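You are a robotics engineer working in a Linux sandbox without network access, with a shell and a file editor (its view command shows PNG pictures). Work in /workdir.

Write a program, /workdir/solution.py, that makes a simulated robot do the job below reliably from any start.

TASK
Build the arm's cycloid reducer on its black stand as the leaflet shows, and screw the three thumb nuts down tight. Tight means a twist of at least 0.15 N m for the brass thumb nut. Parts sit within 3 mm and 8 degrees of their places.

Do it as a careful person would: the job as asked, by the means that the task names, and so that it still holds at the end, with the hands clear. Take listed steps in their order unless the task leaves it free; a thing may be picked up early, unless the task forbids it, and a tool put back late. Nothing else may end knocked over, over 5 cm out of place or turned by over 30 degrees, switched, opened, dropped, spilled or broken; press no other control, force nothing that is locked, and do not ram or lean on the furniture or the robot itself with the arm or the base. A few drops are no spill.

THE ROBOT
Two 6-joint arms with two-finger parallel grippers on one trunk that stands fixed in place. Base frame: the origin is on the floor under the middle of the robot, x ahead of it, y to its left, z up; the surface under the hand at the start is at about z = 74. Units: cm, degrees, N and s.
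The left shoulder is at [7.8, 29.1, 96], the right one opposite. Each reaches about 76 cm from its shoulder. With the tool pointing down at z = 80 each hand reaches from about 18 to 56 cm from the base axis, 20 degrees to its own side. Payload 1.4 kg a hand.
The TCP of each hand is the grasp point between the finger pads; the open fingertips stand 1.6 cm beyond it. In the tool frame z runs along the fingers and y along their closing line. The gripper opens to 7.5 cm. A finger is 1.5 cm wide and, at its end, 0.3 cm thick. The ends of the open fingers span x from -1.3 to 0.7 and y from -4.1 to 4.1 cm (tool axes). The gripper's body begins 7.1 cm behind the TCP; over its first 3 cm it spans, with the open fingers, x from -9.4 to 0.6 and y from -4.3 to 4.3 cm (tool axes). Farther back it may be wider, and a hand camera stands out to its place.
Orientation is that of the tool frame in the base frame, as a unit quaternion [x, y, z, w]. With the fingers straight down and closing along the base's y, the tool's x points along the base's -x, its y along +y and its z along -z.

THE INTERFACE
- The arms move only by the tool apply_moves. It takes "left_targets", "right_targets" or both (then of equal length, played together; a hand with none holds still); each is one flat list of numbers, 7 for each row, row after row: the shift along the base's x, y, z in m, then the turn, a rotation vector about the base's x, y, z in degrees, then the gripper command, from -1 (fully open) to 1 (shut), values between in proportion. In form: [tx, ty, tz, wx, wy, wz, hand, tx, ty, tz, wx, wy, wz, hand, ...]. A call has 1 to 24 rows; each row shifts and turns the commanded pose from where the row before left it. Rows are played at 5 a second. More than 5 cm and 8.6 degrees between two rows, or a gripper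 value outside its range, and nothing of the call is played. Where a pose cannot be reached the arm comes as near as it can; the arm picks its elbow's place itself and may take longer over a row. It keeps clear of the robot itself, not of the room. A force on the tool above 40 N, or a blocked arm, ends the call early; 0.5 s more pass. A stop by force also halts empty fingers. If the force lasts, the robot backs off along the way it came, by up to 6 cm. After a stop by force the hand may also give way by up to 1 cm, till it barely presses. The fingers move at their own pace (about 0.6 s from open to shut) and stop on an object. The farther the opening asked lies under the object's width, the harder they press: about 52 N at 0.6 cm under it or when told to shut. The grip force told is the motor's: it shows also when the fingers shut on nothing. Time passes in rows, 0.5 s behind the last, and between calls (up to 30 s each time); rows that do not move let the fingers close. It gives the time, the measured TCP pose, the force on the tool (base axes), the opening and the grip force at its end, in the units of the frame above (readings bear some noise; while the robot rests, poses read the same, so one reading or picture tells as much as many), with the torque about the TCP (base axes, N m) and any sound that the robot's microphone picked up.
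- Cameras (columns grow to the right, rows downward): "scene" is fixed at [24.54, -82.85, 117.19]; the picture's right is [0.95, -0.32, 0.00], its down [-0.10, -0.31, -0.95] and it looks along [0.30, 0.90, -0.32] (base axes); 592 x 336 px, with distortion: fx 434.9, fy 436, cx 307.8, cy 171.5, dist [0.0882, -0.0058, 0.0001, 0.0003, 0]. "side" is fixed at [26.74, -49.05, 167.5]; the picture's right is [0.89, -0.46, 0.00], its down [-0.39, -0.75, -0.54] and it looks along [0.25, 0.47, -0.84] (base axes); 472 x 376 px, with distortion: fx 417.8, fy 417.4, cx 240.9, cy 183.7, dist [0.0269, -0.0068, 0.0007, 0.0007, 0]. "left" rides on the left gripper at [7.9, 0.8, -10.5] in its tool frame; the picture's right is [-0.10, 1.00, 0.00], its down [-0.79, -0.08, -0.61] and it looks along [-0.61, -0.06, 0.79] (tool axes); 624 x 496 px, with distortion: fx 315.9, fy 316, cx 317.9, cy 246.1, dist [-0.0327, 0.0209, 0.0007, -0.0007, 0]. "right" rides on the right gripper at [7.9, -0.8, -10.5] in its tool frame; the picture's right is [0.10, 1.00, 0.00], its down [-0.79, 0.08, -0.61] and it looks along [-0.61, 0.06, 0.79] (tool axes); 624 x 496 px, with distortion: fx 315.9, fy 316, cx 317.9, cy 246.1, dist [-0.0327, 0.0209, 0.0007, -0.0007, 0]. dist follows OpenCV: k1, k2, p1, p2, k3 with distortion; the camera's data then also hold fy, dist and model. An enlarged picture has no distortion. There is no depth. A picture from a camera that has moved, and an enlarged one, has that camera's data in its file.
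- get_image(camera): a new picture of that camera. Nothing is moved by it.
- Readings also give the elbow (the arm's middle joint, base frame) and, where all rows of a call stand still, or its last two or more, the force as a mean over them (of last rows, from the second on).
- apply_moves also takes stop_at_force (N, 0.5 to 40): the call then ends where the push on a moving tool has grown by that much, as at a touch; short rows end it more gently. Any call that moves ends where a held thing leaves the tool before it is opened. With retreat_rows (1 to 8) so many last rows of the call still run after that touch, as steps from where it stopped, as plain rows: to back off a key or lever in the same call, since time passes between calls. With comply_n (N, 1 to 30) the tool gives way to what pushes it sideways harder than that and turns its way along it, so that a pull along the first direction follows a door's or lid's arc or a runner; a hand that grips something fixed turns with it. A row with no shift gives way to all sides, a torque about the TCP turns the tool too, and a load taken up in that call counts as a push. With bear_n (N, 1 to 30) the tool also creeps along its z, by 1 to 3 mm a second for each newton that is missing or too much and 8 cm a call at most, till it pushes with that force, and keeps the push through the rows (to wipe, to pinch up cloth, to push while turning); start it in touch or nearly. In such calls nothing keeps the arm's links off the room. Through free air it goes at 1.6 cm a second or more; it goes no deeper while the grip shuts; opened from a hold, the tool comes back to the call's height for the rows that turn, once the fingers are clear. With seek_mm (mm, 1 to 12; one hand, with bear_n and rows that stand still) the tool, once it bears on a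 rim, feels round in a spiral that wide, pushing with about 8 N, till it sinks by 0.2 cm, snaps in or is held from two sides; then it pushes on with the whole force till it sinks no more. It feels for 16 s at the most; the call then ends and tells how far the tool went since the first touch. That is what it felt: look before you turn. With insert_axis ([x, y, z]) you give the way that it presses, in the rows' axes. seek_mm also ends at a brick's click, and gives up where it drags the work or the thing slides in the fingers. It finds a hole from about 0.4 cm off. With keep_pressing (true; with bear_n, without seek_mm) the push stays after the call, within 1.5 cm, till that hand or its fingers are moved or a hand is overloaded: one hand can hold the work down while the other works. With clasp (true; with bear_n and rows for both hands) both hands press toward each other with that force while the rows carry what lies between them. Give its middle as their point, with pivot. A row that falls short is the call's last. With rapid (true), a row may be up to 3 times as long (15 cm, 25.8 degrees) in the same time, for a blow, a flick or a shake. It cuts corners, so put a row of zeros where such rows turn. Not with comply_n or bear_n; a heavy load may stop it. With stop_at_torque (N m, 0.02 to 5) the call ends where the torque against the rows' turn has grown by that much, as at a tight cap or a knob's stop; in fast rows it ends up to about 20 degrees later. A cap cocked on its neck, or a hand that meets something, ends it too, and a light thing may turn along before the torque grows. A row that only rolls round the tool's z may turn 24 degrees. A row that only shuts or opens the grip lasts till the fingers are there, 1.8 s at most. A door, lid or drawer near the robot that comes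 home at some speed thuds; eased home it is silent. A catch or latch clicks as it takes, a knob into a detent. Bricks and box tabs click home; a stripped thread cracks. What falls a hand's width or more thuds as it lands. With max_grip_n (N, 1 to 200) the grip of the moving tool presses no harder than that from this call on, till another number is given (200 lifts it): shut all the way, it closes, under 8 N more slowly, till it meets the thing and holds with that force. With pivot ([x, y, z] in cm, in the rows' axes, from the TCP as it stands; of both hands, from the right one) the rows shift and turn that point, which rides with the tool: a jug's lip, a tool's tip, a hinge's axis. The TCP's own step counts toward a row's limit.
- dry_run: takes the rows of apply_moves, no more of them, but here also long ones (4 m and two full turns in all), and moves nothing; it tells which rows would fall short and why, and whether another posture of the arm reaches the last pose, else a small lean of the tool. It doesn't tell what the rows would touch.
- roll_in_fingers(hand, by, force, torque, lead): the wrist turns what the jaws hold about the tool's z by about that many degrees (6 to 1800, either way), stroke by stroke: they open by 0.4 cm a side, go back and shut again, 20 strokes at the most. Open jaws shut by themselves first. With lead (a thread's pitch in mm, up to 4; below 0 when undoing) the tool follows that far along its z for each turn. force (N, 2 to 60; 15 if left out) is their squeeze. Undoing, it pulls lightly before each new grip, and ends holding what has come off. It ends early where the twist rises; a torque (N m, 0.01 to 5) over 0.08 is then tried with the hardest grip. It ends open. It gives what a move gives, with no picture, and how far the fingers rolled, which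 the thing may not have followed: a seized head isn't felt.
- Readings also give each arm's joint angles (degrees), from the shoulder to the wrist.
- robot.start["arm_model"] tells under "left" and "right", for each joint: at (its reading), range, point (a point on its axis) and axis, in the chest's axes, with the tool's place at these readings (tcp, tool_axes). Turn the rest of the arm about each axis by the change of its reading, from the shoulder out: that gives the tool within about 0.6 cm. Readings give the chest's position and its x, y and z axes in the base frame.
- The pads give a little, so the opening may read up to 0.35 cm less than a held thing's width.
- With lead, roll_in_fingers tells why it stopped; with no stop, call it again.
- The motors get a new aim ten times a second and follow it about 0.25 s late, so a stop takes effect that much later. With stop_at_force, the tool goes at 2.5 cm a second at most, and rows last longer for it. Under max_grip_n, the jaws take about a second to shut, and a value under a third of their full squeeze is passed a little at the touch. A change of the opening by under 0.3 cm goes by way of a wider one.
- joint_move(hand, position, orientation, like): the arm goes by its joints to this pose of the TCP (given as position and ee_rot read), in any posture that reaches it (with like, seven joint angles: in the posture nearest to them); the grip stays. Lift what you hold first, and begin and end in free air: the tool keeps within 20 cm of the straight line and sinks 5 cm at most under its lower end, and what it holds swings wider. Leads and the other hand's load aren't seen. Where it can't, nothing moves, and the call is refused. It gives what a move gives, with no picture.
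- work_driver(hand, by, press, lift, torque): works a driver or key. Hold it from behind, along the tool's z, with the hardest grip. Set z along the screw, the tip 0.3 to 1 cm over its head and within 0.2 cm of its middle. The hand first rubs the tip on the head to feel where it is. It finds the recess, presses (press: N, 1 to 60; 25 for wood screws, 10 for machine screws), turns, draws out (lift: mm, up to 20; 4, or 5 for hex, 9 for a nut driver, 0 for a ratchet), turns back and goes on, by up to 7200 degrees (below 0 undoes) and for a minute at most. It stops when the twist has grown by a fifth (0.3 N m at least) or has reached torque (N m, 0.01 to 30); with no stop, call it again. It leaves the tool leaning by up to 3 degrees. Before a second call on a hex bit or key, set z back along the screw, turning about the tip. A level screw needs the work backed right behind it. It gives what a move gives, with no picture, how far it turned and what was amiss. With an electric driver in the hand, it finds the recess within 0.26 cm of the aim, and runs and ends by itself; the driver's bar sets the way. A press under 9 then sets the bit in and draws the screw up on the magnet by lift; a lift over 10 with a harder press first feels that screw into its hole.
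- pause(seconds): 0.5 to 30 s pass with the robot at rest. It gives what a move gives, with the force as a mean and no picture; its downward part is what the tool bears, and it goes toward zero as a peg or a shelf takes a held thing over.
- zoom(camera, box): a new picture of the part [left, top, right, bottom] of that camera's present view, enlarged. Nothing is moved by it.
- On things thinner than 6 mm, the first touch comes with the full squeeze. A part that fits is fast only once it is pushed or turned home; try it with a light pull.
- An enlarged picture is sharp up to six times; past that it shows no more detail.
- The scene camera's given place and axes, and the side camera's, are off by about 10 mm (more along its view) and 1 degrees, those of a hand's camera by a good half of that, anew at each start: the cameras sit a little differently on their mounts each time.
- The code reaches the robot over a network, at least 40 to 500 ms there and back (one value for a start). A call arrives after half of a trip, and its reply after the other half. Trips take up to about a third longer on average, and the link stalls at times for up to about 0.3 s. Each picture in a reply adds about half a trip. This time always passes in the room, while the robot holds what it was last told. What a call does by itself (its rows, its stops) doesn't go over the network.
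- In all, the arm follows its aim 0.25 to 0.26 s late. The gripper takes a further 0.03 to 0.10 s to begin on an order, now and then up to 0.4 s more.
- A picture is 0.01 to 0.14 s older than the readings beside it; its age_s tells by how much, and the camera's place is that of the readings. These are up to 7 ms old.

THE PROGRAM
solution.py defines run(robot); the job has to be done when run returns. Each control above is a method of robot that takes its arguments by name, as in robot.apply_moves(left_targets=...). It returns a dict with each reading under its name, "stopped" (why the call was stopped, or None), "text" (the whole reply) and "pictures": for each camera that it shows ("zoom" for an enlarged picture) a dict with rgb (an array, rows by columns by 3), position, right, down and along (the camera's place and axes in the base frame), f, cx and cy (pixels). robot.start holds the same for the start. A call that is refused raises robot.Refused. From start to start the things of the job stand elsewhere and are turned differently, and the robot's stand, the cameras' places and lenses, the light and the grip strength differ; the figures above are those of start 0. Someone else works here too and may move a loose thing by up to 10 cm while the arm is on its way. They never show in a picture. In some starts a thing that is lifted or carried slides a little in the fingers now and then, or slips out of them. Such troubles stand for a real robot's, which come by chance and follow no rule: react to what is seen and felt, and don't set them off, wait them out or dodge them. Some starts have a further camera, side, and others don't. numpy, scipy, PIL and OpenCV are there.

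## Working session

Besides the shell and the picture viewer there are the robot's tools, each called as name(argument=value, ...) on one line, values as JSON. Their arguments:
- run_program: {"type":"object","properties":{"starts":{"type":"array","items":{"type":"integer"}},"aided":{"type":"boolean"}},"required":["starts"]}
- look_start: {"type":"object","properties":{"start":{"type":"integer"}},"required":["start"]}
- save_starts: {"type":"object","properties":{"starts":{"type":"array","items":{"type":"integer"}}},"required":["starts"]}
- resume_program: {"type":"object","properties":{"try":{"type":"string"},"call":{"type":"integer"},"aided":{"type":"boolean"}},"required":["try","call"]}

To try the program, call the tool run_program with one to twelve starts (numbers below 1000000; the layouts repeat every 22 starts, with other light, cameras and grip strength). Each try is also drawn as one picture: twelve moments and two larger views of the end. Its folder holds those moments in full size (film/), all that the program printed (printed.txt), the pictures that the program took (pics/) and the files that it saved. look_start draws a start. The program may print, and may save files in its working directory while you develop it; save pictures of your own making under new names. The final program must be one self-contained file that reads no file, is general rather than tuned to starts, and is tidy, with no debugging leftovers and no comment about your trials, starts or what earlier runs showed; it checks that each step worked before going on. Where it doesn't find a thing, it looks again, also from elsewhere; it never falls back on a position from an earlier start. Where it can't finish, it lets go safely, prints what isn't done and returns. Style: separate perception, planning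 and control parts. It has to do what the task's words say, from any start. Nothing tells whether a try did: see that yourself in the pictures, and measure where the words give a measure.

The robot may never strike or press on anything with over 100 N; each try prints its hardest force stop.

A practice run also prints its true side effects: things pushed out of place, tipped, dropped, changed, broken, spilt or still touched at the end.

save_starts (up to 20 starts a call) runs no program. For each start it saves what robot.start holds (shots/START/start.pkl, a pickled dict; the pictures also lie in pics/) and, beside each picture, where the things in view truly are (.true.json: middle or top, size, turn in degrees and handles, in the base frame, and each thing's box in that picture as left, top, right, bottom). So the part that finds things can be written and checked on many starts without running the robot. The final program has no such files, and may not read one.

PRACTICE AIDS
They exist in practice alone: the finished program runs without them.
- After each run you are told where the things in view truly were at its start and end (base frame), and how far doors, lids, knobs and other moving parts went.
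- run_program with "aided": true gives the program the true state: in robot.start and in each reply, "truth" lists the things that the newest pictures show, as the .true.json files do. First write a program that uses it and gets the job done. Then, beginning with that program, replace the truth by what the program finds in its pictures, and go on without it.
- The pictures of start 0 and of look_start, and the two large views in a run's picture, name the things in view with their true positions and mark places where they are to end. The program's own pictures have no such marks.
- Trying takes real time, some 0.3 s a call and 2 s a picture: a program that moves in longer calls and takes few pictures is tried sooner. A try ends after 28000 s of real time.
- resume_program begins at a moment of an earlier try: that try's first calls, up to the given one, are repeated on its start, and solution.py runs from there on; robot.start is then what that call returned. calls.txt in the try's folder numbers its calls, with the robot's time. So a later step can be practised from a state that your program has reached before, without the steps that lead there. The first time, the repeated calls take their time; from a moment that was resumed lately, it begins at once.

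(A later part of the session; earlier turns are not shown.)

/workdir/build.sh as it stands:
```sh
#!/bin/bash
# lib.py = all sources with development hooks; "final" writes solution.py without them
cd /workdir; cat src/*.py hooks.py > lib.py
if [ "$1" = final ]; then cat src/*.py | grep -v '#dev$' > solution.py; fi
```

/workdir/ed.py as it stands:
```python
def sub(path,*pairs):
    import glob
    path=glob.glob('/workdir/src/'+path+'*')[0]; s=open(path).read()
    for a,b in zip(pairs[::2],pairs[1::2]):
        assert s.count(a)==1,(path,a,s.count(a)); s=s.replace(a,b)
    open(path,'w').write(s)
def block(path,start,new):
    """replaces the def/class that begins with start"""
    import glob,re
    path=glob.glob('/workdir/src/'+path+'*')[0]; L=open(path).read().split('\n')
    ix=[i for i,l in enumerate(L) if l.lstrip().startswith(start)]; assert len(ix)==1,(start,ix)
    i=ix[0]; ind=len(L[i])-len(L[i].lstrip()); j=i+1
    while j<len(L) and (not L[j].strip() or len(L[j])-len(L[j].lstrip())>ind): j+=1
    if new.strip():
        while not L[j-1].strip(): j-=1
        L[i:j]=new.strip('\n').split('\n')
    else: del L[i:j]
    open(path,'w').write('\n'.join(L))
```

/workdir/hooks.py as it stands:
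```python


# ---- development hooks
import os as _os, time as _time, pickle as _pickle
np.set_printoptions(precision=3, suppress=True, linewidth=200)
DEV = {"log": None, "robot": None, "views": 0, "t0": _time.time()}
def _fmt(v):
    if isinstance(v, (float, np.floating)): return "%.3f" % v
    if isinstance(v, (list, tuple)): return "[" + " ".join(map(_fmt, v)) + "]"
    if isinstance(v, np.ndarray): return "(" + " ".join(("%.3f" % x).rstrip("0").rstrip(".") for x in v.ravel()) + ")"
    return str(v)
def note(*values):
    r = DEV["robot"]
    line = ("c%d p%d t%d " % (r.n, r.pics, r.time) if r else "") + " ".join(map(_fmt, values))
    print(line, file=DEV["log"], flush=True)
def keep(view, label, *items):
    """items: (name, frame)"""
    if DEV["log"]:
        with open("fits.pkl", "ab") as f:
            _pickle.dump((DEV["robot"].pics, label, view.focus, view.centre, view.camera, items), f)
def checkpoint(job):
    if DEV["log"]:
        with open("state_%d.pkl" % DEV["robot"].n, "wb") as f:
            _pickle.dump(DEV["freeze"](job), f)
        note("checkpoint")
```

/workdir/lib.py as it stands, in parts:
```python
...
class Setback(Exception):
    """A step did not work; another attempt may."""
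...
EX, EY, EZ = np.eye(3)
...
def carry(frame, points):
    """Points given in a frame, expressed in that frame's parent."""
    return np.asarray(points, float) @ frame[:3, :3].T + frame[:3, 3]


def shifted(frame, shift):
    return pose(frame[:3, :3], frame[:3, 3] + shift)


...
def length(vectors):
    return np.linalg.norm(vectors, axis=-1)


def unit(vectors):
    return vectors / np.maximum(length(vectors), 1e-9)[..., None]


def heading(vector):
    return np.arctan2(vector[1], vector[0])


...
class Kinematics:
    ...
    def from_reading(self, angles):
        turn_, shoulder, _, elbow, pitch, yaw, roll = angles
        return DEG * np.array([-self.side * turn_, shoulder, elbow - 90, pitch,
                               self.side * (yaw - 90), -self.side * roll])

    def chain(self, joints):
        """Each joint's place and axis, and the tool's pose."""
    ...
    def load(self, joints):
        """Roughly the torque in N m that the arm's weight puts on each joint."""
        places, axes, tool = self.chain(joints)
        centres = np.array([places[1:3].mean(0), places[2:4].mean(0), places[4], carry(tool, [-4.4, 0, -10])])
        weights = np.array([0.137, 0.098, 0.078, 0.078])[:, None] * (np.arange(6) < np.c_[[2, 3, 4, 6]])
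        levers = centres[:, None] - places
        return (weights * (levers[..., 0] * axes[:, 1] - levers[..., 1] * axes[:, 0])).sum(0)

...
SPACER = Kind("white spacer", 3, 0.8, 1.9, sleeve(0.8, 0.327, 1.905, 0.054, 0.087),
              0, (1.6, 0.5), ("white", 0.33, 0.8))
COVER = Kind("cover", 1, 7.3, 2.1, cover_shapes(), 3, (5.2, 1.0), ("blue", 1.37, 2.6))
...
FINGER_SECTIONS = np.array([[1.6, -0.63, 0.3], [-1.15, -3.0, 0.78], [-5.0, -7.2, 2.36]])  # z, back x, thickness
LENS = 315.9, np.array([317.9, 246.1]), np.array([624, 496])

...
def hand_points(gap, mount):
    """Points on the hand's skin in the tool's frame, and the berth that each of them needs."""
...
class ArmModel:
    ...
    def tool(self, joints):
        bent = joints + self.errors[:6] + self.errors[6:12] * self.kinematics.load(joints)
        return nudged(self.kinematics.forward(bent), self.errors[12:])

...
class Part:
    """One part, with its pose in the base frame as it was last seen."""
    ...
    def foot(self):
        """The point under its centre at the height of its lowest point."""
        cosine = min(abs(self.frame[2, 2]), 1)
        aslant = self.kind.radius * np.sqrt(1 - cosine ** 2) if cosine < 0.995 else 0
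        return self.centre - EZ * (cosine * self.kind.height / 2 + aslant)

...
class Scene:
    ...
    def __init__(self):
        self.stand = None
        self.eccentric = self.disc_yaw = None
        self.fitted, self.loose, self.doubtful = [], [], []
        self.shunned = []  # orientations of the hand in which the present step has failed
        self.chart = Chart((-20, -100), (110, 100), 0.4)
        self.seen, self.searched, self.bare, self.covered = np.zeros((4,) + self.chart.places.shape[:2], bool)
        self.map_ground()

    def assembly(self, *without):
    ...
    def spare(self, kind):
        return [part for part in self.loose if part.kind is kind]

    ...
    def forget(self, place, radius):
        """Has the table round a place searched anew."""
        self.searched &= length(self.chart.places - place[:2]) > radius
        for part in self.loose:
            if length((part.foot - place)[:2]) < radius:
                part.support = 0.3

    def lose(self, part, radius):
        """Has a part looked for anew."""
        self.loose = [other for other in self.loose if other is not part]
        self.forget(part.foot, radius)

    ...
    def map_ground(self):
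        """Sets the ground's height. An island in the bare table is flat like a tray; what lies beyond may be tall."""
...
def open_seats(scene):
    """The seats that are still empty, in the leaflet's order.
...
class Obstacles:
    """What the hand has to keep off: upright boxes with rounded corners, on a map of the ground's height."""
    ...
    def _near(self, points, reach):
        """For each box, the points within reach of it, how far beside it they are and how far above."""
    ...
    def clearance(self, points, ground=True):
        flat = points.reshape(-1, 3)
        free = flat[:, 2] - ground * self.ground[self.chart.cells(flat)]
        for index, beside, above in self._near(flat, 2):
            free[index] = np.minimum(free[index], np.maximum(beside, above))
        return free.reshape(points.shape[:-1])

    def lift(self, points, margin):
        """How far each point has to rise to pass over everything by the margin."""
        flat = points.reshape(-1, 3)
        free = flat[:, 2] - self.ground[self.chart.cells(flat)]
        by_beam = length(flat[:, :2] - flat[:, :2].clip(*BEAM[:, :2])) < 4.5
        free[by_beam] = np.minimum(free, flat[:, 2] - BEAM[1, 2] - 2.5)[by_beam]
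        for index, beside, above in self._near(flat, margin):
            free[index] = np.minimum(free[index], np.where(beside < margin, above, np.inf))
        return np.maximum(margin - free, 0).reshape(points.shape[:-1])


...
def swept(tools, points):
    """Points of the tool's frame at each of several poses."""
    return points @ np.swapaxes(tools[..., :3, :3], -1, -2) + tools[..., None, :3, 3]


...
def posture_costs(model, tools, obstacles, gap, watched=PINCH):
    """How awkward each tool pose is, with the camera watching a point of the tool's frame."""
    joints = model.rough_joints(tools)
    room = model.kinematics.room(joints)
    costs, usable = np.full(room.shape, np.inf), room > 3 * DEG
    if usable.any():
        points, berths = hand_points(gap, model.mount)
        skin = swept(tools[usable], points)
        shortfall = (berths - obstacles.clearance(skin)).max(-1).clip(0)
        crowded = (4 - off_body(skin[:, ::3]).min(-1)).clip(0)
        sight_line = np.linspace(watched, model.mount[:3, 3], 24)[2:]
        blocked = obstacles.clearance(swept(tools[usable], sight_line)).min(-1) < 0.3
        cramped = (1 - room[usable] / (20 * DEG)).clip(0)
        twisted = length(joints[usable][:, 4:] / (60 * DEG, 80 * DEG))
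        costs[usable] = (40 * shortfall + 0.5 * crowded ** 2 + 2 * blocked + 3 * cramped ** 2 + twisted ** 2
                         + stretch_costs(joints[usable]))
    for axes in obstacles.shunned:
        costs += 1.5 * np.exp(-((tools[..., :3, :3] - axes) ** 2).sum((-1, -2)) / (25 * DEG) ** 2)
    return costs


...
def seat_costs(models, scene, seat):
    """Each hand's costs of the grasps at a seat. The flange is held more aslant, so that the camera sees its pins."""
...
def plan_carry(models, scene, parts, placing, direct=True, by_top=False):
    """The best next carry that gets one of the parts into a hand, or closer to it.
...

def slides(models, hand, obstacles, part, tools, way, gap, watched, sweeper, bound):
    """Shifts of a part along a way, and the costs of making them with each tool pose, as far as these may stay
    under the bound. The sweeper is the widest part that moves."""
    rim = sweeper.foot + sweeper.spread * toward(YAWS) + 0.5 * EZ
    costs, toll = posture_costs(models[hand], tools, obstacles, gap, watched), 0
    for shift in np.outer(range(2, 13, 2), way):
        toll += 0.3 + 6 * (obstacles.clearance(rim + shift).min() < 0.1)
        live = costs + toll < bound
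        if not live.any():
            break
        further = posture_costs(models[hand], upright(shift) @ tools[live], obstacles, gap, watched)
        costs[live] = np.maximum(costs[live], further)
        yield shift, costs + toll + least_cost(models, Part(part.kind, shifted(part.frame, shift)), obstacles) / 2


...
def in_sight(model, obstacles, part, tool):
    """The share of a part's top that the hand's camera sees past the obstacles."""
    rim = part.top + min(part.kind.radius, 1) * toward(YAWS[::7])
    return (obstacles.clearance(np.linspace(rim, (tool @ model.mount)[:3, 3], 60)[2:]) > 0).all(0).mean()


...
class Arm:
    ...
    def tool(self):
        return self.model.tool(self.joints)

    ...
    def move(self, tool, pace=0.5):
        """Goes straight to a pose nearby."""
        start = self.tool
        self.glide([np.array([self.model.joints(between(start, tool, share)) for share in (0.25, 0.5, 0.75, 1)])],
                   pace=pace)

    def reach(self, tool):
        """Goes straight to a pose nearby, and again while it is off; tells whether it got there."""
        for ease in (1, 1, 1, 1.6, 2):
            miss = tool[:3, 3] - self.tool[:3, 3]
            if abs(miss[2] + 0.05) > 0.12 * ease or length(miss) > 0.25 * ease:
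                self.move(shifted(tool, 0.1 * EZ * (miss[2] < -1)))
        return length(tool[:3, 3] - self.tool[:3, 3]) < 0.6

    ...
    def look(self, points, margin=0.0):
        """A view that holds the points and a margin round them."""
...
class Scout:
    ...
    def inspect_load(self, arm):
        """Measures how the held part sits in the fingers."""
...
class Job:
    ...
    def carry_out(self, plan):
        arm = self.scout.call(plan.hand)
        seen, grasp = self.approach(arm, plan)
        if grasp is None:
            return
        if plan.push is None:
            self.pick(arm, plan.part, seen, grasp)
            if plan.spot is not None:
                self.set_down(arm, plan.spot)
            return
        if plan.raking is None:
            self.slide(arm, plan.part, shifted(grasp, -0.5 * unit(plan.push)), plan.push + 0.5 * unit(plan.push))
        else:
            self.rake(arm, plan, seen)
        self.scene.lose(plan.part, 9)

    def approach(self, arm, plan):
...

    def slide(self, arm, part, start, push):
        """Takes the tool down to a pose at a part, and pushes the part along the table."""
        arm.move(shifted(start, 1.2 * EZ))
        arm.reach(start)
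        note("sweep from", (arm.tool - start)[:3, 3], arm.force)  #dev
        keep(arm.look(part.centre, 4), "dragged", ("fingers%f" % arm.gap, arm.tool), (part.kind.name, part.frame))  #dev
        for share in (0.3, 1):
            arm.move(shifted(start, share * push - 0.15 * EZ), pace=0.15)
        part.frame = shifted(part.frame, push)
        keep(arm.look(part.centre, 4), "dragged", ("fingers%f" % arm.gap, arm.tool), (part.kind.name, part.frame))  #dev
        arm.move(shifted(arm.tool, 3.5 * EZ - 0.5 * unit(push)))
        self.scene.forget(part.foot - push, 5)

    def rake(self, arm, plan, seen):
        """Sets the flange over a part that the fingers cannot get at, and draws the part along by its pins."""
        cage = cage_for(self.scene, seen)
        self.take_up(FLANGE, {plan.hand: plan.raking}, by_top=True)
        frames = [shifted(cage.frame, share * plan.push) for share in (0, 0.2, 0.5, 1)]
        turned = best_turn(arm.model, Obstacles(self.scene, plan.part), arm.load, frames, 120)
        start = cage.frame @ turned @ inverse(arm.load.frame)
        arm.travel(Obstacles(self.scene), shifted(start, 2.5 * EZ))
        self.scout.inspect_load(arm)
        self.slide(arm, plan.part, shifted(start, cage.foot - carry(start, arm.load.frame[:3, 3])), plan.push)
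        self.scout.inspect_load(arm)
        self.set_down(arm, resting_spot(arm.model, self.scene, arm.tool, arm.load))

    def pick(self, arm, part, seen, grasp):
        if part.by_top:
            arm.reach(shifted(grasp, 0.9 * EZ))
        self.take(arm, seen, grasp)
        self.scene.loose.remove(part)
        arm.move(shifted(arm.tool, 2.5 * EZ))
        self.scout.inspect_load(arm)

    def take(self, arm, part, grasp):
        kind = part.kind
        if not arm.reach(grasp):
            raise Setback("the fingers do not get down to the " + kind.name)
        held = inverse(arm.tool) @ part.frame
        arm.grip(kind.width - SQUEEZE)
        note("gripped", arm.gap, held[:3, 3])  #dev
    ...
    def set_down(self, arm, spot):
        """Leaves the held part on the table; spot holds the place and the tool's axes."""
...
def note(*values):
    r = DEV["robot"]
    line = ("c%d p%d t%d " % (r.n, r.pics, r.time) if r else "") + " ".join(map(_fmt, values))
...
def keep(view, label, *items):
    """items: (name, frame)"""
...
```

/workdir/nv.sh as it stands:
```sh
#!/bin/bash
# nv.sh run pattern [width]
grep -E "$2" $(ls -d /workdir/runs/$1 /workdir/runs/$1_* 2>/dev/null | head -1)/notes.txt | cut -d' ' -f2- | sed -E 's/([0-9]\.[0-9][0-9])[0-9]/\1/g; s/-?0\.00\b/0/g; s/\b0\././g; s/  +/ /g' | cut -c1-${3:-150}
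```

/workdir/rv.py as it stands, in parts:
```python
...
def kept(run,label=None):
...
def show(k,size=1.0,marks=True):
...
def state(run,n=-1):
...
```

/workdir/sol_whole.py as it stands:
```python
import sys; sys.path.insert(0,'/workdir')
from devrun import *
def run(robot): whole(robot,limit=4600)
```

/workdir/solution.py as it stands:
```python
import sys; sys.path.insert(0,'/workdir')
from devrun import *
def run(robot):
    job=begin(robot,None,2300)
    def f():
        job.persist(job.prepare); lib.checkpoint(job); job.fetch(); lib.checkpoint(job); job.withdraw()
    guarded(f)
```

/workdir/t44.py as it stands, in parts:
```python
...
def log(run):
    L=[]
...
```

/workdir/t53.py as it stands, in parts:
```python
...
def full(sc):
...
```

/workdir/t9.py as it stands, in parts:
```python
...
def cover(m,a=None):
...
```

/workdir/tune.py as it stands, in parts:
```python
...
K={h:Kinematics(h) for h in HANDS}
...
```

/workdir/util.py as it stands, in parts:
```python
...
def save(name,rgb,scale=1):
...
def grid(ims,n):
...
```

View /workdir/v/a.png

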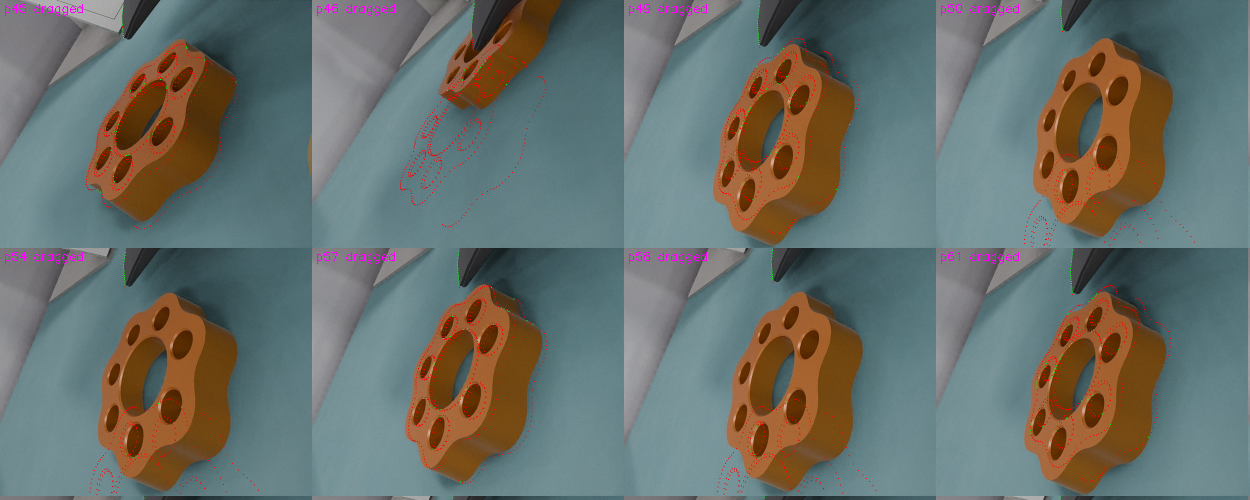

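```bash
cd /workdir && grep -E "^c[0-9]+ p(44|45|48|49|50) " runs/028_start9/notes.txt | cut -c1-190 | sed -E 's/([0-9]\.[0-9][0-9])[0-9]/\1/g'
```

```text
c97 p44 t222 inspect lobed disc 0.73 0 (72.36 1.38 74.23) (0.27 -0.67)
c97 p44 t222 pick lobed disc right moved (0.64 0.13 0) 0.00 joints (23.72 81.08 -39.74 -18.94 -16.14 71.12) -44.14 
c98 p44 t226   glide right 7 miss (0.10 0.09 0.05 0.11 -0.17 0.10) (0.09 -0.05 0.19) F (-10.35 -3.81 3.03)
c99 p44 t228   glide right 3 miss (-0.20 0.84 0.13 0.98 0.11 -0.27) (0.33 0.40 1.56) F (2.1 0.9 1.8)
c100 p44 t229   glide right 4 miss (0.07 0.88 0.00 0.97 -0.27 0.31) (0.38 0.14 1.45) F (-0.5 0.1 2.5)
c101 p44 t230   glide right 3 miss (-0.17 0.77 0.18 0.90 -0.06 -0.29) (0.31 0.41 1.49) F (-5.8 -2.7 4.4)
c102 p44 t232   glide right 3 miss (0.04 0.71 0.35 0.60 0.12 -0.02) (0.43 0.08 1.39) F (-7.6 -2.5 4.7)
c103 p44 t233   glide right 3 miss (-0.09 0.77 0.23 0.69 -0.27 0.10) (0.30 0.35 1.42) F (0 0.1 2.7)
c103 p44 t233 sweep from (0.30 0.35 1.51) (0 0.1 2.7)
c105 p45 t236   glide right 10 miss (-0.00 0.99 -1.20 1.46 -0.06 -0.00) (0.09 0.07 0.85) F (-8.39 -4.46 3.82)
c107 p45 t243   glide right 32 miss (0.01 -0.02 0.44 0.32 0.22 -0.12) (0.20 0.01 0.46) F (-7.8 -4.74 2.92)
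c115 p48 t277 inspect lobed disc 0.78 0 (72.59 1.65 74.20) (0.36 -0.59)
c115 p48 t277 pick lobed disc right moved (0.02 -0.08 0) -0.00 joints (19.66 87.97 -52.52 -13.86 -1.02 77.42) -52.10 
c116 p48 t283   glide right 10 miss (0.04 0.22 0.11 -0.41 0.12 -0.08) (0.07 -0.07 0.21) F (-5.97 -1.59 2.64)
c117 p48 t285   glide right 7 miss (-0.14 0.28 0.35 -0.04 -0.00 0.12) (0.10 0.23 0.61) F (-8.42 -2.87 3.84)
c118 p48 t286   glide right 3 miss (0.14 0.53 -0.24 0.21 -0.01 -0.27) (0.18 -0.12 0.57) F (1.4 0.7 2.5)
c119 p48 t287   glide right 3 miss (-0.11 0.48 -0.18 0.34 0.03 -0.05) (0.07 0.17 0.59) F (-0.6 -0.2 1.5)
c120 p48 t288   glide right 3 miss (0.16 0.34 0.01 0.23 -0.09 0.11) (0.19 -0.12 0.52) F (-6.6 -2.9 3.9)
c121 p48 t290   glide right 3 miss (-0.10 0.40 -0.10 0.23 0.00 -0.05) (0.06 0.16 0.51) F (-4.9 -2.9 2.2)
c121 p48 t290 sweep from (0.06 0.16 0.50) (-4.9 -2.9 2.2)
c123 p49 t292   glide right 7 miss (1.06 0.55 -0.04 0.06 -0.05 -0.21) (0.69 -1.19 0.70) F (-8.79 -5.23 3.8)
c124 p49 t295   glide right 13 miss (3.81 0.89 -0.44 0.27 -0.70 -0.37) (2.11 -4.26 0.92) F (-6.93 -8.73 3.57)
c126 p50 t299   glide right 15 miss (0.11 -0.13 -0.34 0.25 -0.06 0.09) (-0.04 -0.15 -0.34) F (8.84 3.34 -3.21)
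c126 p50 t299 checkpoint
c128 p50 t309   glide right 36 miss (-0.05 -0.45 0.14 -0.52 -0.36 0.06) (-0.22 0.04 -0.46) F (6.9 3.9 -0.5)
```

```bash
cd /workdir && cat t44.py | head -20; cat t58.py | head -30; cat > t61.py <<'E'
from rv import *
from t44 import log
job=state('028_start9',0); sc=job.scene; m=job.arms['right'].model; K=m.kinematics
print('stand',sc.stand[:3,3],heading(sc.stand[:,0])/DEG, carry(sc.stand,STUDS))
L=log('028_start9')
ob=Obstacles(sc,*sc.spare(DISC))
for c in (103,105,121,124):
    r=L[c][2]; j=K.from_reading(r['right_joint angles'])
    bent=j+m.errors[:6]+m.errors[6:12]*K.load(j)
    pl,ax,t=K.chain(bent)
    print(c,(j/DEG).round(1)); print(pl.round(1).tolist(), t[:3,3].round(1))
    P,b=hand_points(7.5,m.mount); S=carry(m.tool(j),P); cl=ob.clearance(S); i=np.argsort(cl)[:4]
    print([(P[k].round(1).tolist(),S[k].round(1).tolist(),cl[k].round(2)) for k in i])
E
python t61.py
```

```text
from rv import *
def log(run):
    L=[]
    with open(folder(run)+'/log.pkl','rb') as f:
        while True:
            try: L.append(pickle.load(f))
            except EOFError: return L
if __name__=='__main__':
    run='020_start28'; job=state(run,348); sc=job.scene; arm=job.arms['right']; L=log(run)
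    print(sc.stand[:3,3],heading(sc.stand[:,0])/DEG)
    for c in (344,346):
        arm._read(L[c][2]); print(c,arm.joints/DEG,(inverse(sc.stand)@arm.tool)[:3,3],(inverse(sc.stand)@arm.held)[:3,3],carry(inverse(sc.stand),arm.model.camera(arm.joints)[:3,3]),arm.gap)
    print(np.array(L[346][1]['right_targets']).reshape(-1,7)*[100,100,100,1,1,1,1]); print(L[346][2]['text'][-600:]); print(arm.model.errors[:6]/DEG)
from rv import *
from t53 import full
def why(m,tool,ob,gap):
    P,b=hand_points(gap,m.mount); cl=ob.clearance(carry(tool,P))-b; i=cl.argmin()
    return 'q %s spare %.2f at %s world %s'%((m.rough_joints(tool)/DEG).round(),cl[i],P[i].round(1),carry(tool,P[i]).round(1))
if __name__=='__main__':
  for run,kind in (('020_start28',COVER),('017_start6',COVER),('019_start8',FLANGE),('020_start28',FLANGE),('017_start0',COVER)):
    job=state(run,0); sc=job.scene; p=sc.spare(kind)[0]; p.by_top=False; ob=Obstacles(sc,p); print(run,p.foot,p.yaw/DEG,[t['centre'] for t in truth(int(run.split('start')[1])%22) if kind.name in t['name']],sc.stand[:3,3])
    for h,a in job.arms.items():
        c=grasp_costs(a.model,p,ob,opening_for(kind)); T=grasps(p)
        for i in range(len(TILTS)):
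            if c[i].min()<150: j=c[i].argmin(); print(' ',h,round(TILTS[i]/DEG),round(c[i,j],1),why(a.model,T[i,j],ob,opening_for(kind)))
stand [53.813 -8.507 80.198] 0.18329114911073235 [[ 60.013  -8.487  80.198]
 [ 50.696  -3.148  80.198]
 [ 50.731 -13.886  80.198]]
103 [ 23.2  81.4 -43.2 -17.6 -15.3  70.8]
[[6.0, -30.0, 96.0], [7.8, -29.2, 96.0], [31.7, -18.8, 100.2], [52.7, -9.6, 89.6], [59.1, -6.8, 87.1], [59.1, -6.8, 87.1]] [73.7 -0.8 80.2]
[([-5.9, -2.6, -15.5], [59.9, -9.0, 85.0], np.float64(0.94)), ([0.7, -4.0, 1.6], [74.0, -1.6, 75.9], np.float64(1.88)), ([0.7, -4.1, 1.2], [73.6, -1.6, 75.9], np.float64(1.95)), ([-2.9, -2.6, -15.5], [59.2, -6.4, 83.9], np.float64(1.98))]
105 [ 24.4  83.  -45.1 -16.7 -16.7  71.4]
[[6.0, -30.0, 96.0], [7.8, -29.2, 96.0], [31.6, -18.2, 99.4], [52.4, -8.6, 89.0], [58.7, -5.6, 86.5], [58.7, -5.6, 86.5]] [73.3  0.3 79.4]
[([-5.9, -2.6, -15.5], [59.5, -7.9, 84.3], np.float64(0.48)), ([0.7, -4.0, 1.6], [73.6, -0.5, 75.1], np.float64(1.08)), ([0.7, -4.1, 1.2], [73.2, -0.6, 75.1], np.float64(1.14)), ([0.7, -4.2, 0.7], [72.7, -0.7, 75.2], np.float64(1.23))]
121 [ 19.2  87.1 -52.  -14.1  -0.5  77.3]
[[6.0, -30.0, 96.0], [7.9, -29.3, 96.0], [32.7, -20.5, 97.6], [54.8, -12.6, 88.2], [61.4, -10.3, 85.7], [61.4, -10.3, 85.7]] [74.4 -1.2 79.3]
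[([0.7, -4.0, 1.6], [74.6, -1.1, 74.9], np.float64(0.89)), ([0.7, -4.1, 1.2], [74.2, -1.3, 75.0], np.float64(0.95)), ([0.0, -4.0, 1.6], [74.8, -1.7, 75.0], np.float64(1.01)), ([0.7, -4.2, 0.7], [73.7, -1.4, 75.0], np.float64(1.04))]
124 [ 19.7  87.8 -53.7 -13.1  -3.9  79.1]
[[6.0, -30.0, 96.0], [7.9, -29.3, 96.0], [32.6, -20.3, 97.2], [54.8, -12.1, 88.3], [61.3, -9.8, 85.8], [61.3, -9.8, 85.8]] [74.9 -1.3 79.4]
[([-2.9, -2.6, -15.5], [61.2, -8.7, 82.7], np.float64(0.87)), ([0.7, -4.0, 1.6], [75.0, -1.2, 75.0], np.float64(1.02)), ([0.7, -4.1, 1.2], [74.7, -1.4, 75.1], np.float64(1.09)), ([0.0, -4.0, 1.6], [75.3, -1.8, 75.1], np.float64(1.15))]
```

```bash
cd /workdir && ls runs/028_start9*/ | head -30; ls runs/028_start9*/film | head -30
```

```text
calls.txt
film
film.png
fits.pkl
lib_used.txt
log.pkl
notes.txt
pics
printed.txt
solution.py
state_109.pkl
state_126.pkl
state_143.pkl
state_159.pkl
state_176.pkl
state_193.pkl
state_210.pkl
state_227.pkl
state_241.pkl
state_258.pkl
state_275.pkl
state_292.pkl
state_309.pkl
state_326.pkl
state_94.pkl
00_0s.png
01_40s.png
02_67s.png
03_108s.png
04_140s.png
05_198s.png
06_261s.png
07_371s.png
08_467s.png
09_665s.png
10_790s.png
11_900s.png
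```

View /workdir/runs/028_start9/film.png

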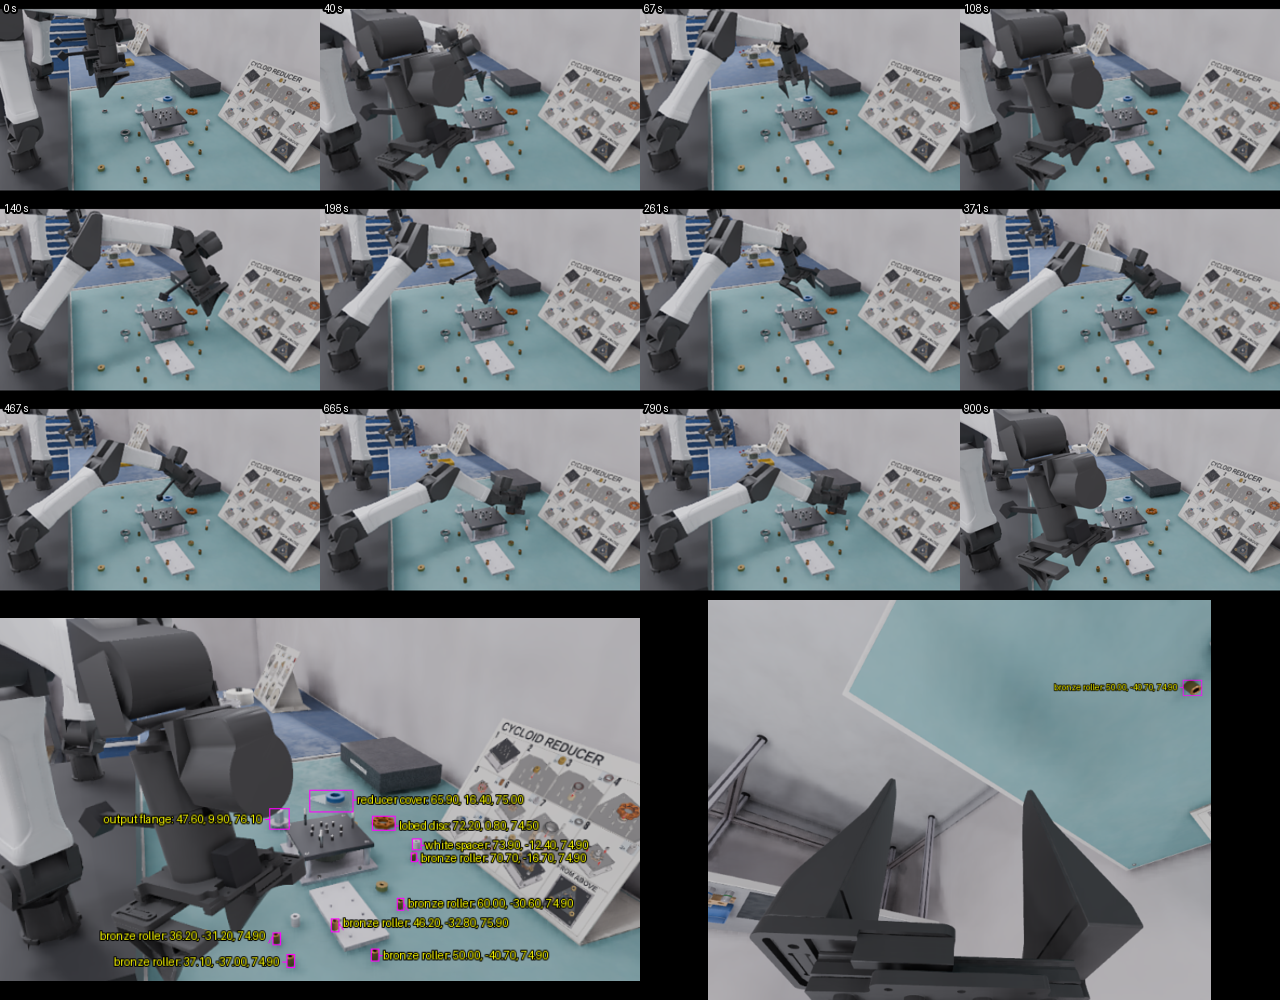

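```bash
cd /workdir && cat > t62.py <<'E'
from rv import *
ims=[]
for run,ns in (('028_start8',(43,44)),('028_start10',(49,50)),('028_start12',(45,46))):
    ks={k['n']:k for k in kept(run)}
    ims+=[show(ks[n],.65) for n in ns]
save('a',grid(ims[0::2]+ims[1::2],3))
E
python t62.py; ./nv.sh 028_start8 '^c[0-9]+ p4[34] ' 140; ./nv.sh 028_start10 '^c[0-9]+ p(49|50) ' 140 | grep -v glide; ./nv.sh 028_start12 '^c[0-9]+ p4[56] ' 140 | grep -v glide
```

```text
p43 t251 load output flange .70 0 (.02 -.01 -.01) (.51 -.09 -.01)
p43 t251 best turn 3.28
p43 t264 glide right 52 miss (.17 .18 .16 -.76 .07 -.18) (-.10 -.25 .16) F (-2.28 -.82 .83)
p44 t264 load output flange .34 0 (.02 0 -.08) (15.34 -.25 21.33)
p44 t264 SETBACK the output flange does not sit well in the fingers
p44 t264 checkpoint
p44 t278 glide right 42 miss (-.18 -.51 -.63 -.01 -.15 .08) (-.50 -.32 -.66) F (.4 .5 1)
p44 t279 glide right 3 miss (.12 .18 -.56 -.39 -.06 -.08) (-.27 -.41 -.20) F (-1.7 -1.3 3.9)
p44 t281 press .50 miss (.1 .13 .40) F (-3.1 -3.6 4.8) lag (.25 1.55 -.39 -.55 -.49 -.18)
p44 t281 set down (33.31 2.15 74.21) .37
p44 t283 glide right 4 miss (.13 .21 -.02 -.11 -.09 .09) (.04 -.06 .11) F (-1.9 -.3 -2.2)
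p44 t283 plan slide brass thumb nut (65.02 -7.93 74) 36.18 11.79 right (4.50 -6.61 0) True
p44 t302 glide right 10 miss (.26 .04 -.38 .05 -.10 -.04) (-.04 -.26 -.19) F (-10.7 -4.3 -1.9)
p49 t287 inspect small red bearing .66 0 (58.40 15.51 73.96) (-.07 -.44)
p49 t287 pick small red bearing left moved (-.20 -.11 0) 0 joints (-19.35 70.02 -46.05 50.83 15.67 -46.68) -44.76 aside
p49 t307 gripped 2.48 (.39 .28 2.16)
p50 t309 load small red bearing .03 0 (-.30 .50 .28) (0 0 -0)
p50 t309 SETBACK the small red bearing does not sit well in the fingers
p50 t309 checkpoint
p50 t325 press .50 miss (-.27 .08 -.02) F (2.2 -2.1 2.5) lag (.18 1.07 .59 -1.04 .43 .12)
p50 t325 set down (47.70 29.28 73.77) 1.07
p50 t328 checkpoint
p50 t337 real 486.78 cpu 76.92 MB 174
p45 t238 inspect bronze roller .59 0 (58.64 6.91 74.15) (.42 -.09)
p45 t238 pick bronze roller left moved (-.54 .55 0) 0 joints (-26.87 67.24 -39.98 30.89 7.85 -17.55) -35.24 aside
p45 t247 gripped 1.06 (1.09 -.05 2.48)
p46 t248 load bronze roller .12 0 (-.38 -.72 1.28) (.64 -12.41 -.26)
p46 t248 SETBACK the bronze roller does not sit well in the fingers
p46 t248 checkpoint
p46 t263 press .50 miss (-.20 .02 .13) F (-2.5 5.1 3.4) lag (.03 1.27 -.47 -1.01 -.34 .11)
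p46 t263 set down (27.38 -5.97 73.93) 1.32
p46 t266 checkpoint
p46 t280 real 382.78 cpu 48.02 MB 173
```

View /workdir/v/a.png

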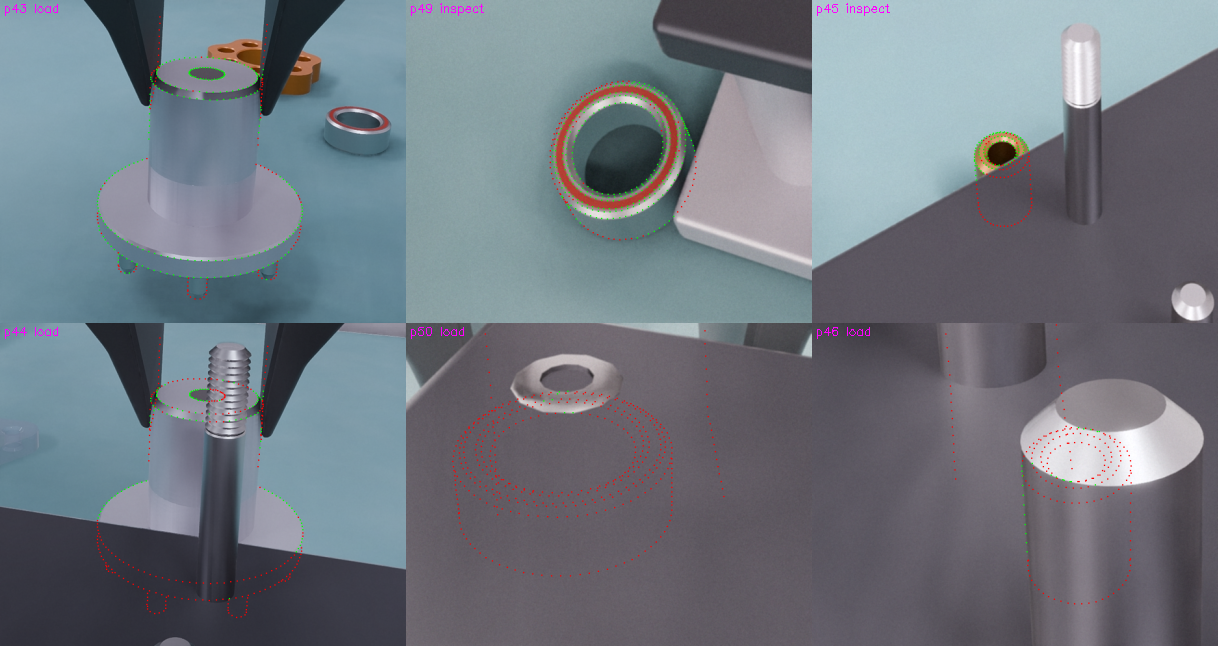

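```bash
cd /workdir && python - <<'E'
from ed import *
sub('25','''LENS = 315.9''','''HAND_BULK = np.array([(-4.4, 0, z, 3.5) for z in np.arange(-21, -10, 1.5)]  # balls: middle, and radius with berth
                     + [(x, y, -8.6, 2.0) for x in np.linspace(-7.9, -0.9, 4) for y in np.linspace(-2.8, 2.8, 4)])
LENS = 315.9''')
sub('40','''    def lift(self, points, margin):''','''    def intrusion(self, centres, radii):
        """How deep each ball reaches into a box; a thin post may pass between the points of a skin, but not this."""
        flat, gaps = centres.reshape(-1, 3), np.full(centres.size // 3, np.inf)
        for index, beside, above in self._near(flat, radii.max()):
            gaps[index] = np.minimum(gaps[index], np.hypot(beside.clip(0), above.clip(0)))
        return (radii - gaps.reshape(centres.shape[:-1])).clip(0)

    def lift(self, points, margin):''',
'''        shortfall = (berths - obstacles.clearance(skin)).max(-1).clip(0)
''','''        intrusion = obstacles.intrusion(swept(tools[usable], HAND_BULK[:, :3]), HAND_BULK[:, 3])
        shortfall = np.c_[berths - obstacles.clearance(skin), intrusion].max(-1)
''')
sub('36','''        self.map_ground()
        empty =''','''        for cover in (part for part in parts if part.kind is COVER):  # its clear plate would pass for a tray
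            self.covered &= length(self.chart.places - cover.foot[:2]) > COVER.radius + 1.5
        self.map_ground()
        empty =''')
block('60','def slide','''
    def slide(self, arm, part, start, push):
        """Takes the tool down to a pose at a part, and pushes the part along the table."""
        arm.move(shifted(start, 1.2 * EZ))
        if arm.reach(start):
            for share in (0.3, 1):
                arm.move(shifted(start, share * push - 0.15 * EZ), pace=0.15)
        went = (arm.tool - start)[:3, 3]
        note("sweep", went, push)  #dev
        keep(arm.look(part.centre + went, 4), "dragged", ("fingers%f" % arm.gap, arm.tool), (part.kind.name, shifted(part.frame, went)))  #dev
        arm.move(shifted(arm.tool, 3.5 * EZ - 0.5 * unit(push)))
        self.scene.lose(part, 5)
        self.scene.forget(part.foot + went, 9)
        if length(went - push) > 1.5:
            raise Setback("the hand is held up as it slides the " + part.kind.name)
''')
sub('60','''            self.rake(arm, plan, seen)
        self.scene.lose(plan.part, 9)
''','''            self.rake(arm, plan, seen)
''','''                self.set_down(arm, plan.spot)
            return
        if plan.raking is None:''','''                self.set_down(arm, plan.spot)
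        elif plan.raking is None:''',
'''        self.scout.inspect_load(arm)
        self.slide(arm, plan.part, shifted(start, cage.foot - carry(start, arm.load.frame[:3, 3])), plan.push)
        self.scout.inspect_load(arm)
''','''        self.check_load(arm)
        self.slide(arm, plan.part, shifted(start, cage.foot - carry(start, arm.load.frame[:3, 3])), plan.push)
        self.check_load(arm)
''','''        arm.move(shifted(arm.tool, 2.5 * EZ))
        self.scout.inspect_load(arm)
''','''        arm.move(shifted(arm.tool, 2.5 * EZ))
        self.check_load(arm)

    def check_load(self, arm):
        """Looks at the held part, unless the stand hides it."""
        underside = Part(arm.load.kind, shifted(arm.held, -arm.load.kind.height * EZ))
        if in_sight(arm.model, Obstacles(self.scene, *self.scene.loose), underside, arm.tool) > 0.9:
            self.scout.inspect_load(arm)
''')
E
./build.sh; cat t60.py; python t60.py 028_start9 028_start6 2>&1 | cut -c1-170
```

```text
from rv import *
import time,lib; lib.note=lambda *a:None
for run in sys.argv[1:]:
    job=state(run,0); sc=job.scene; M={h:a.model for h,a in job.arms.items()}; print('==',run,sc.stand[:2,3].round(1))
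    for it in range(8):
        t=time.time(); p=plan_fetch(M,sc)
        if p.cost>45: print('   end',p.cost,'%.0fs'%(time.time()-t)); break
        print('  ->',p.part.kind.name,p.part.foot.round(1),p.hand,'%.1f'%p.cost,'spot' if p.spot is not None else 'rake' if p.raking is not None else 'push',p.push,(M[p.hand].rough_joints(p.grasp)/DEG).round(),'%.0fs'%(time.time()-t),flush=True)
        a=lookout(M[p.hand],Obstacles(sc,p.part),p.part,p.grasp); (p.cost>6) and print('     look',(a-p.grasp)[:3,3].round(1),(M[p.hand].joints(a)/DEG).round(),in_sight(M[p.hand],Obstacles(sc,p.part),p.part,a))
        if p.raking is not None: plan_carry(M,sc,sc.spare(FLANGE),{p.hand:p.raking},by_top=True)
        p.part.frame=upright(p.spot[:3,3]) if p.spot is not None else shifted(p.part.frame,p.push); p.part.by_top=False
== 028_start9 [53.8 -8.5]
  -> lobed disc [71.7  1.2 74. ] right 5.3 push [-0.517  3.966  0.   ] [ 25.  83. -43. -16. -17.  60.] 12s
   end inf 2s
== 028_start6 [ 47.7 -21.1]
   end inf 8s
```

```bash
cd /workdir && cat t59.py; python t59.py 028_start9 2>&1 | cut -c1-190
```

```text
from rv import *
from t53 import full
from t58 import why
import time,lib
for run in sys.argv[1:]:
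    job=state(run,0); sc=job.scene; M={h:a.model for h,a in job.arms.items()}; F=Obstacles(full(sc)); print('==',run,sc.stand[:2,3].round(1))
    for p in sc.loose:
        p.by_top=False
        if p.foot[0]<55 or least_cost(M,p,F)<7: continue
        cb=np.min(list(pick_costs(M,p,Obstacles(sc,p)).values())); print(' ',p.kind.name,p.foot.round(1),round(p.support,2),'pick',round(cb,1),'h'*int(p.by_top))
        if cb<9: continue
        t=time.time(); q=plan_rake(M,sc,p,Carry(60,p))
        if q.hand:
            i=np.unravel_index(q.raking.argmin(),q.raking.shape)
            print('    rake %.1f'%q.cost,q.hand,q.push.round(1),'tilt',round(TILTS[i[0]]/DEG),why(M[q.hand],grasps(cage_for(sc,p))[i],Obstacles(sc,p),2.5),'%.0fs'%(time.time()-t))
        t=time.time(); q=plan_push(M,sc,p,Carry(40,p))
        if q.hand: print('    push %.1f'%q.cost,q.hand,q.push.round(1),why(M[q.hand],q.grasp,Obstacles(sc,p),7.5),'%.0fs'%(time.time()-t),flush=True)
== 028_start9 [53.8 -8.5]
  lobed disc [71.7  1.2 74. ] 0.8 pick 32.7 h
    push 5.3 right [-0.5  4.   0. ] q [ 25.  83. -43. -16. -17.  60.] spare 0.00 at [  2.5  -0.3 -12.3] world [60.2  0.4 80.8] 5s
  white spacer [ 74.2 -11.7  74. ] 0.7 pick 10.4 h
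    rake 8.4 right [-2.  -0.1  0. ] tilt 66 q [ 11.  73. -33. -12.  17.  -9.] spare 0.27 at [ 10.7   0.3 -12.2] world [ 59.6 -19.8  74.9] 2s
    push 3.7 right [ 0.2 -4.   0. ] q [ 20.  81. -46.  -6. -16. -47.] spare 0.37 at [ -2.9   2.6 -15.5] world [60.2 -9.4 85.1] 3s
```

```bash
cd /workdir && cat > t63.py <<'E'
from rv import *
import lib
job=state('028_start9',0); sc=job.scene; M={h:a.model for h,a in job.arms.items()}
print([(p.foot.round(1),round(p.support,2),p.lying) for p in sc.spare(SPACER)])
p=[p for p in sc.spare(SPACER) if p.foot[0]>70][0]
seat=[s for s in open_seats(sc) if s.kind is SPACER][-1]
q=plan_carry(M,sc,[p],seat_costs(M,sc,seat),direct=False); print(q.cost,q.hand,q.spot)
E
python t63.py
```

```text
[(array([ 74.2, -11.7,  74. ]), np.float64(0.7), np.False_), (array([ 36.4, -12.4,  74. ]), np.float64(0.69), np.False_), (array([ 40.8, -28.1,  74. ]), np.float64(0.66), np.False_)]
plan white spacer [[right 18.513 True] [right 18.517 True] [right 18.558 True]] [[left 0.244] [right 0.053]]
18.51319052300344 right [[ -0.521   0.365   0.772  44.8  ]
 [  0.204   0.931  -0.303 -46.   ]
 [ -0.829   0.     -0.559  74.   ]
 [  0.      0.      0.      1.   ]]
```

```bash
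cd /workdir && sed -i 's/limit=4600/limit=7000/' sol_whole.py && cp sol_whole.py solution.py && python chk.py; rm -rf src_029; cp -r src src_029; df -h /workdir | tail -1; du -sh runs
```

```text
unused def lean
unused def __lt__
unused attr index
unused global lean
2341 lines; long: 8
/dev/vda        252G  8.4G   73G  11% /
6.9G	runs
```

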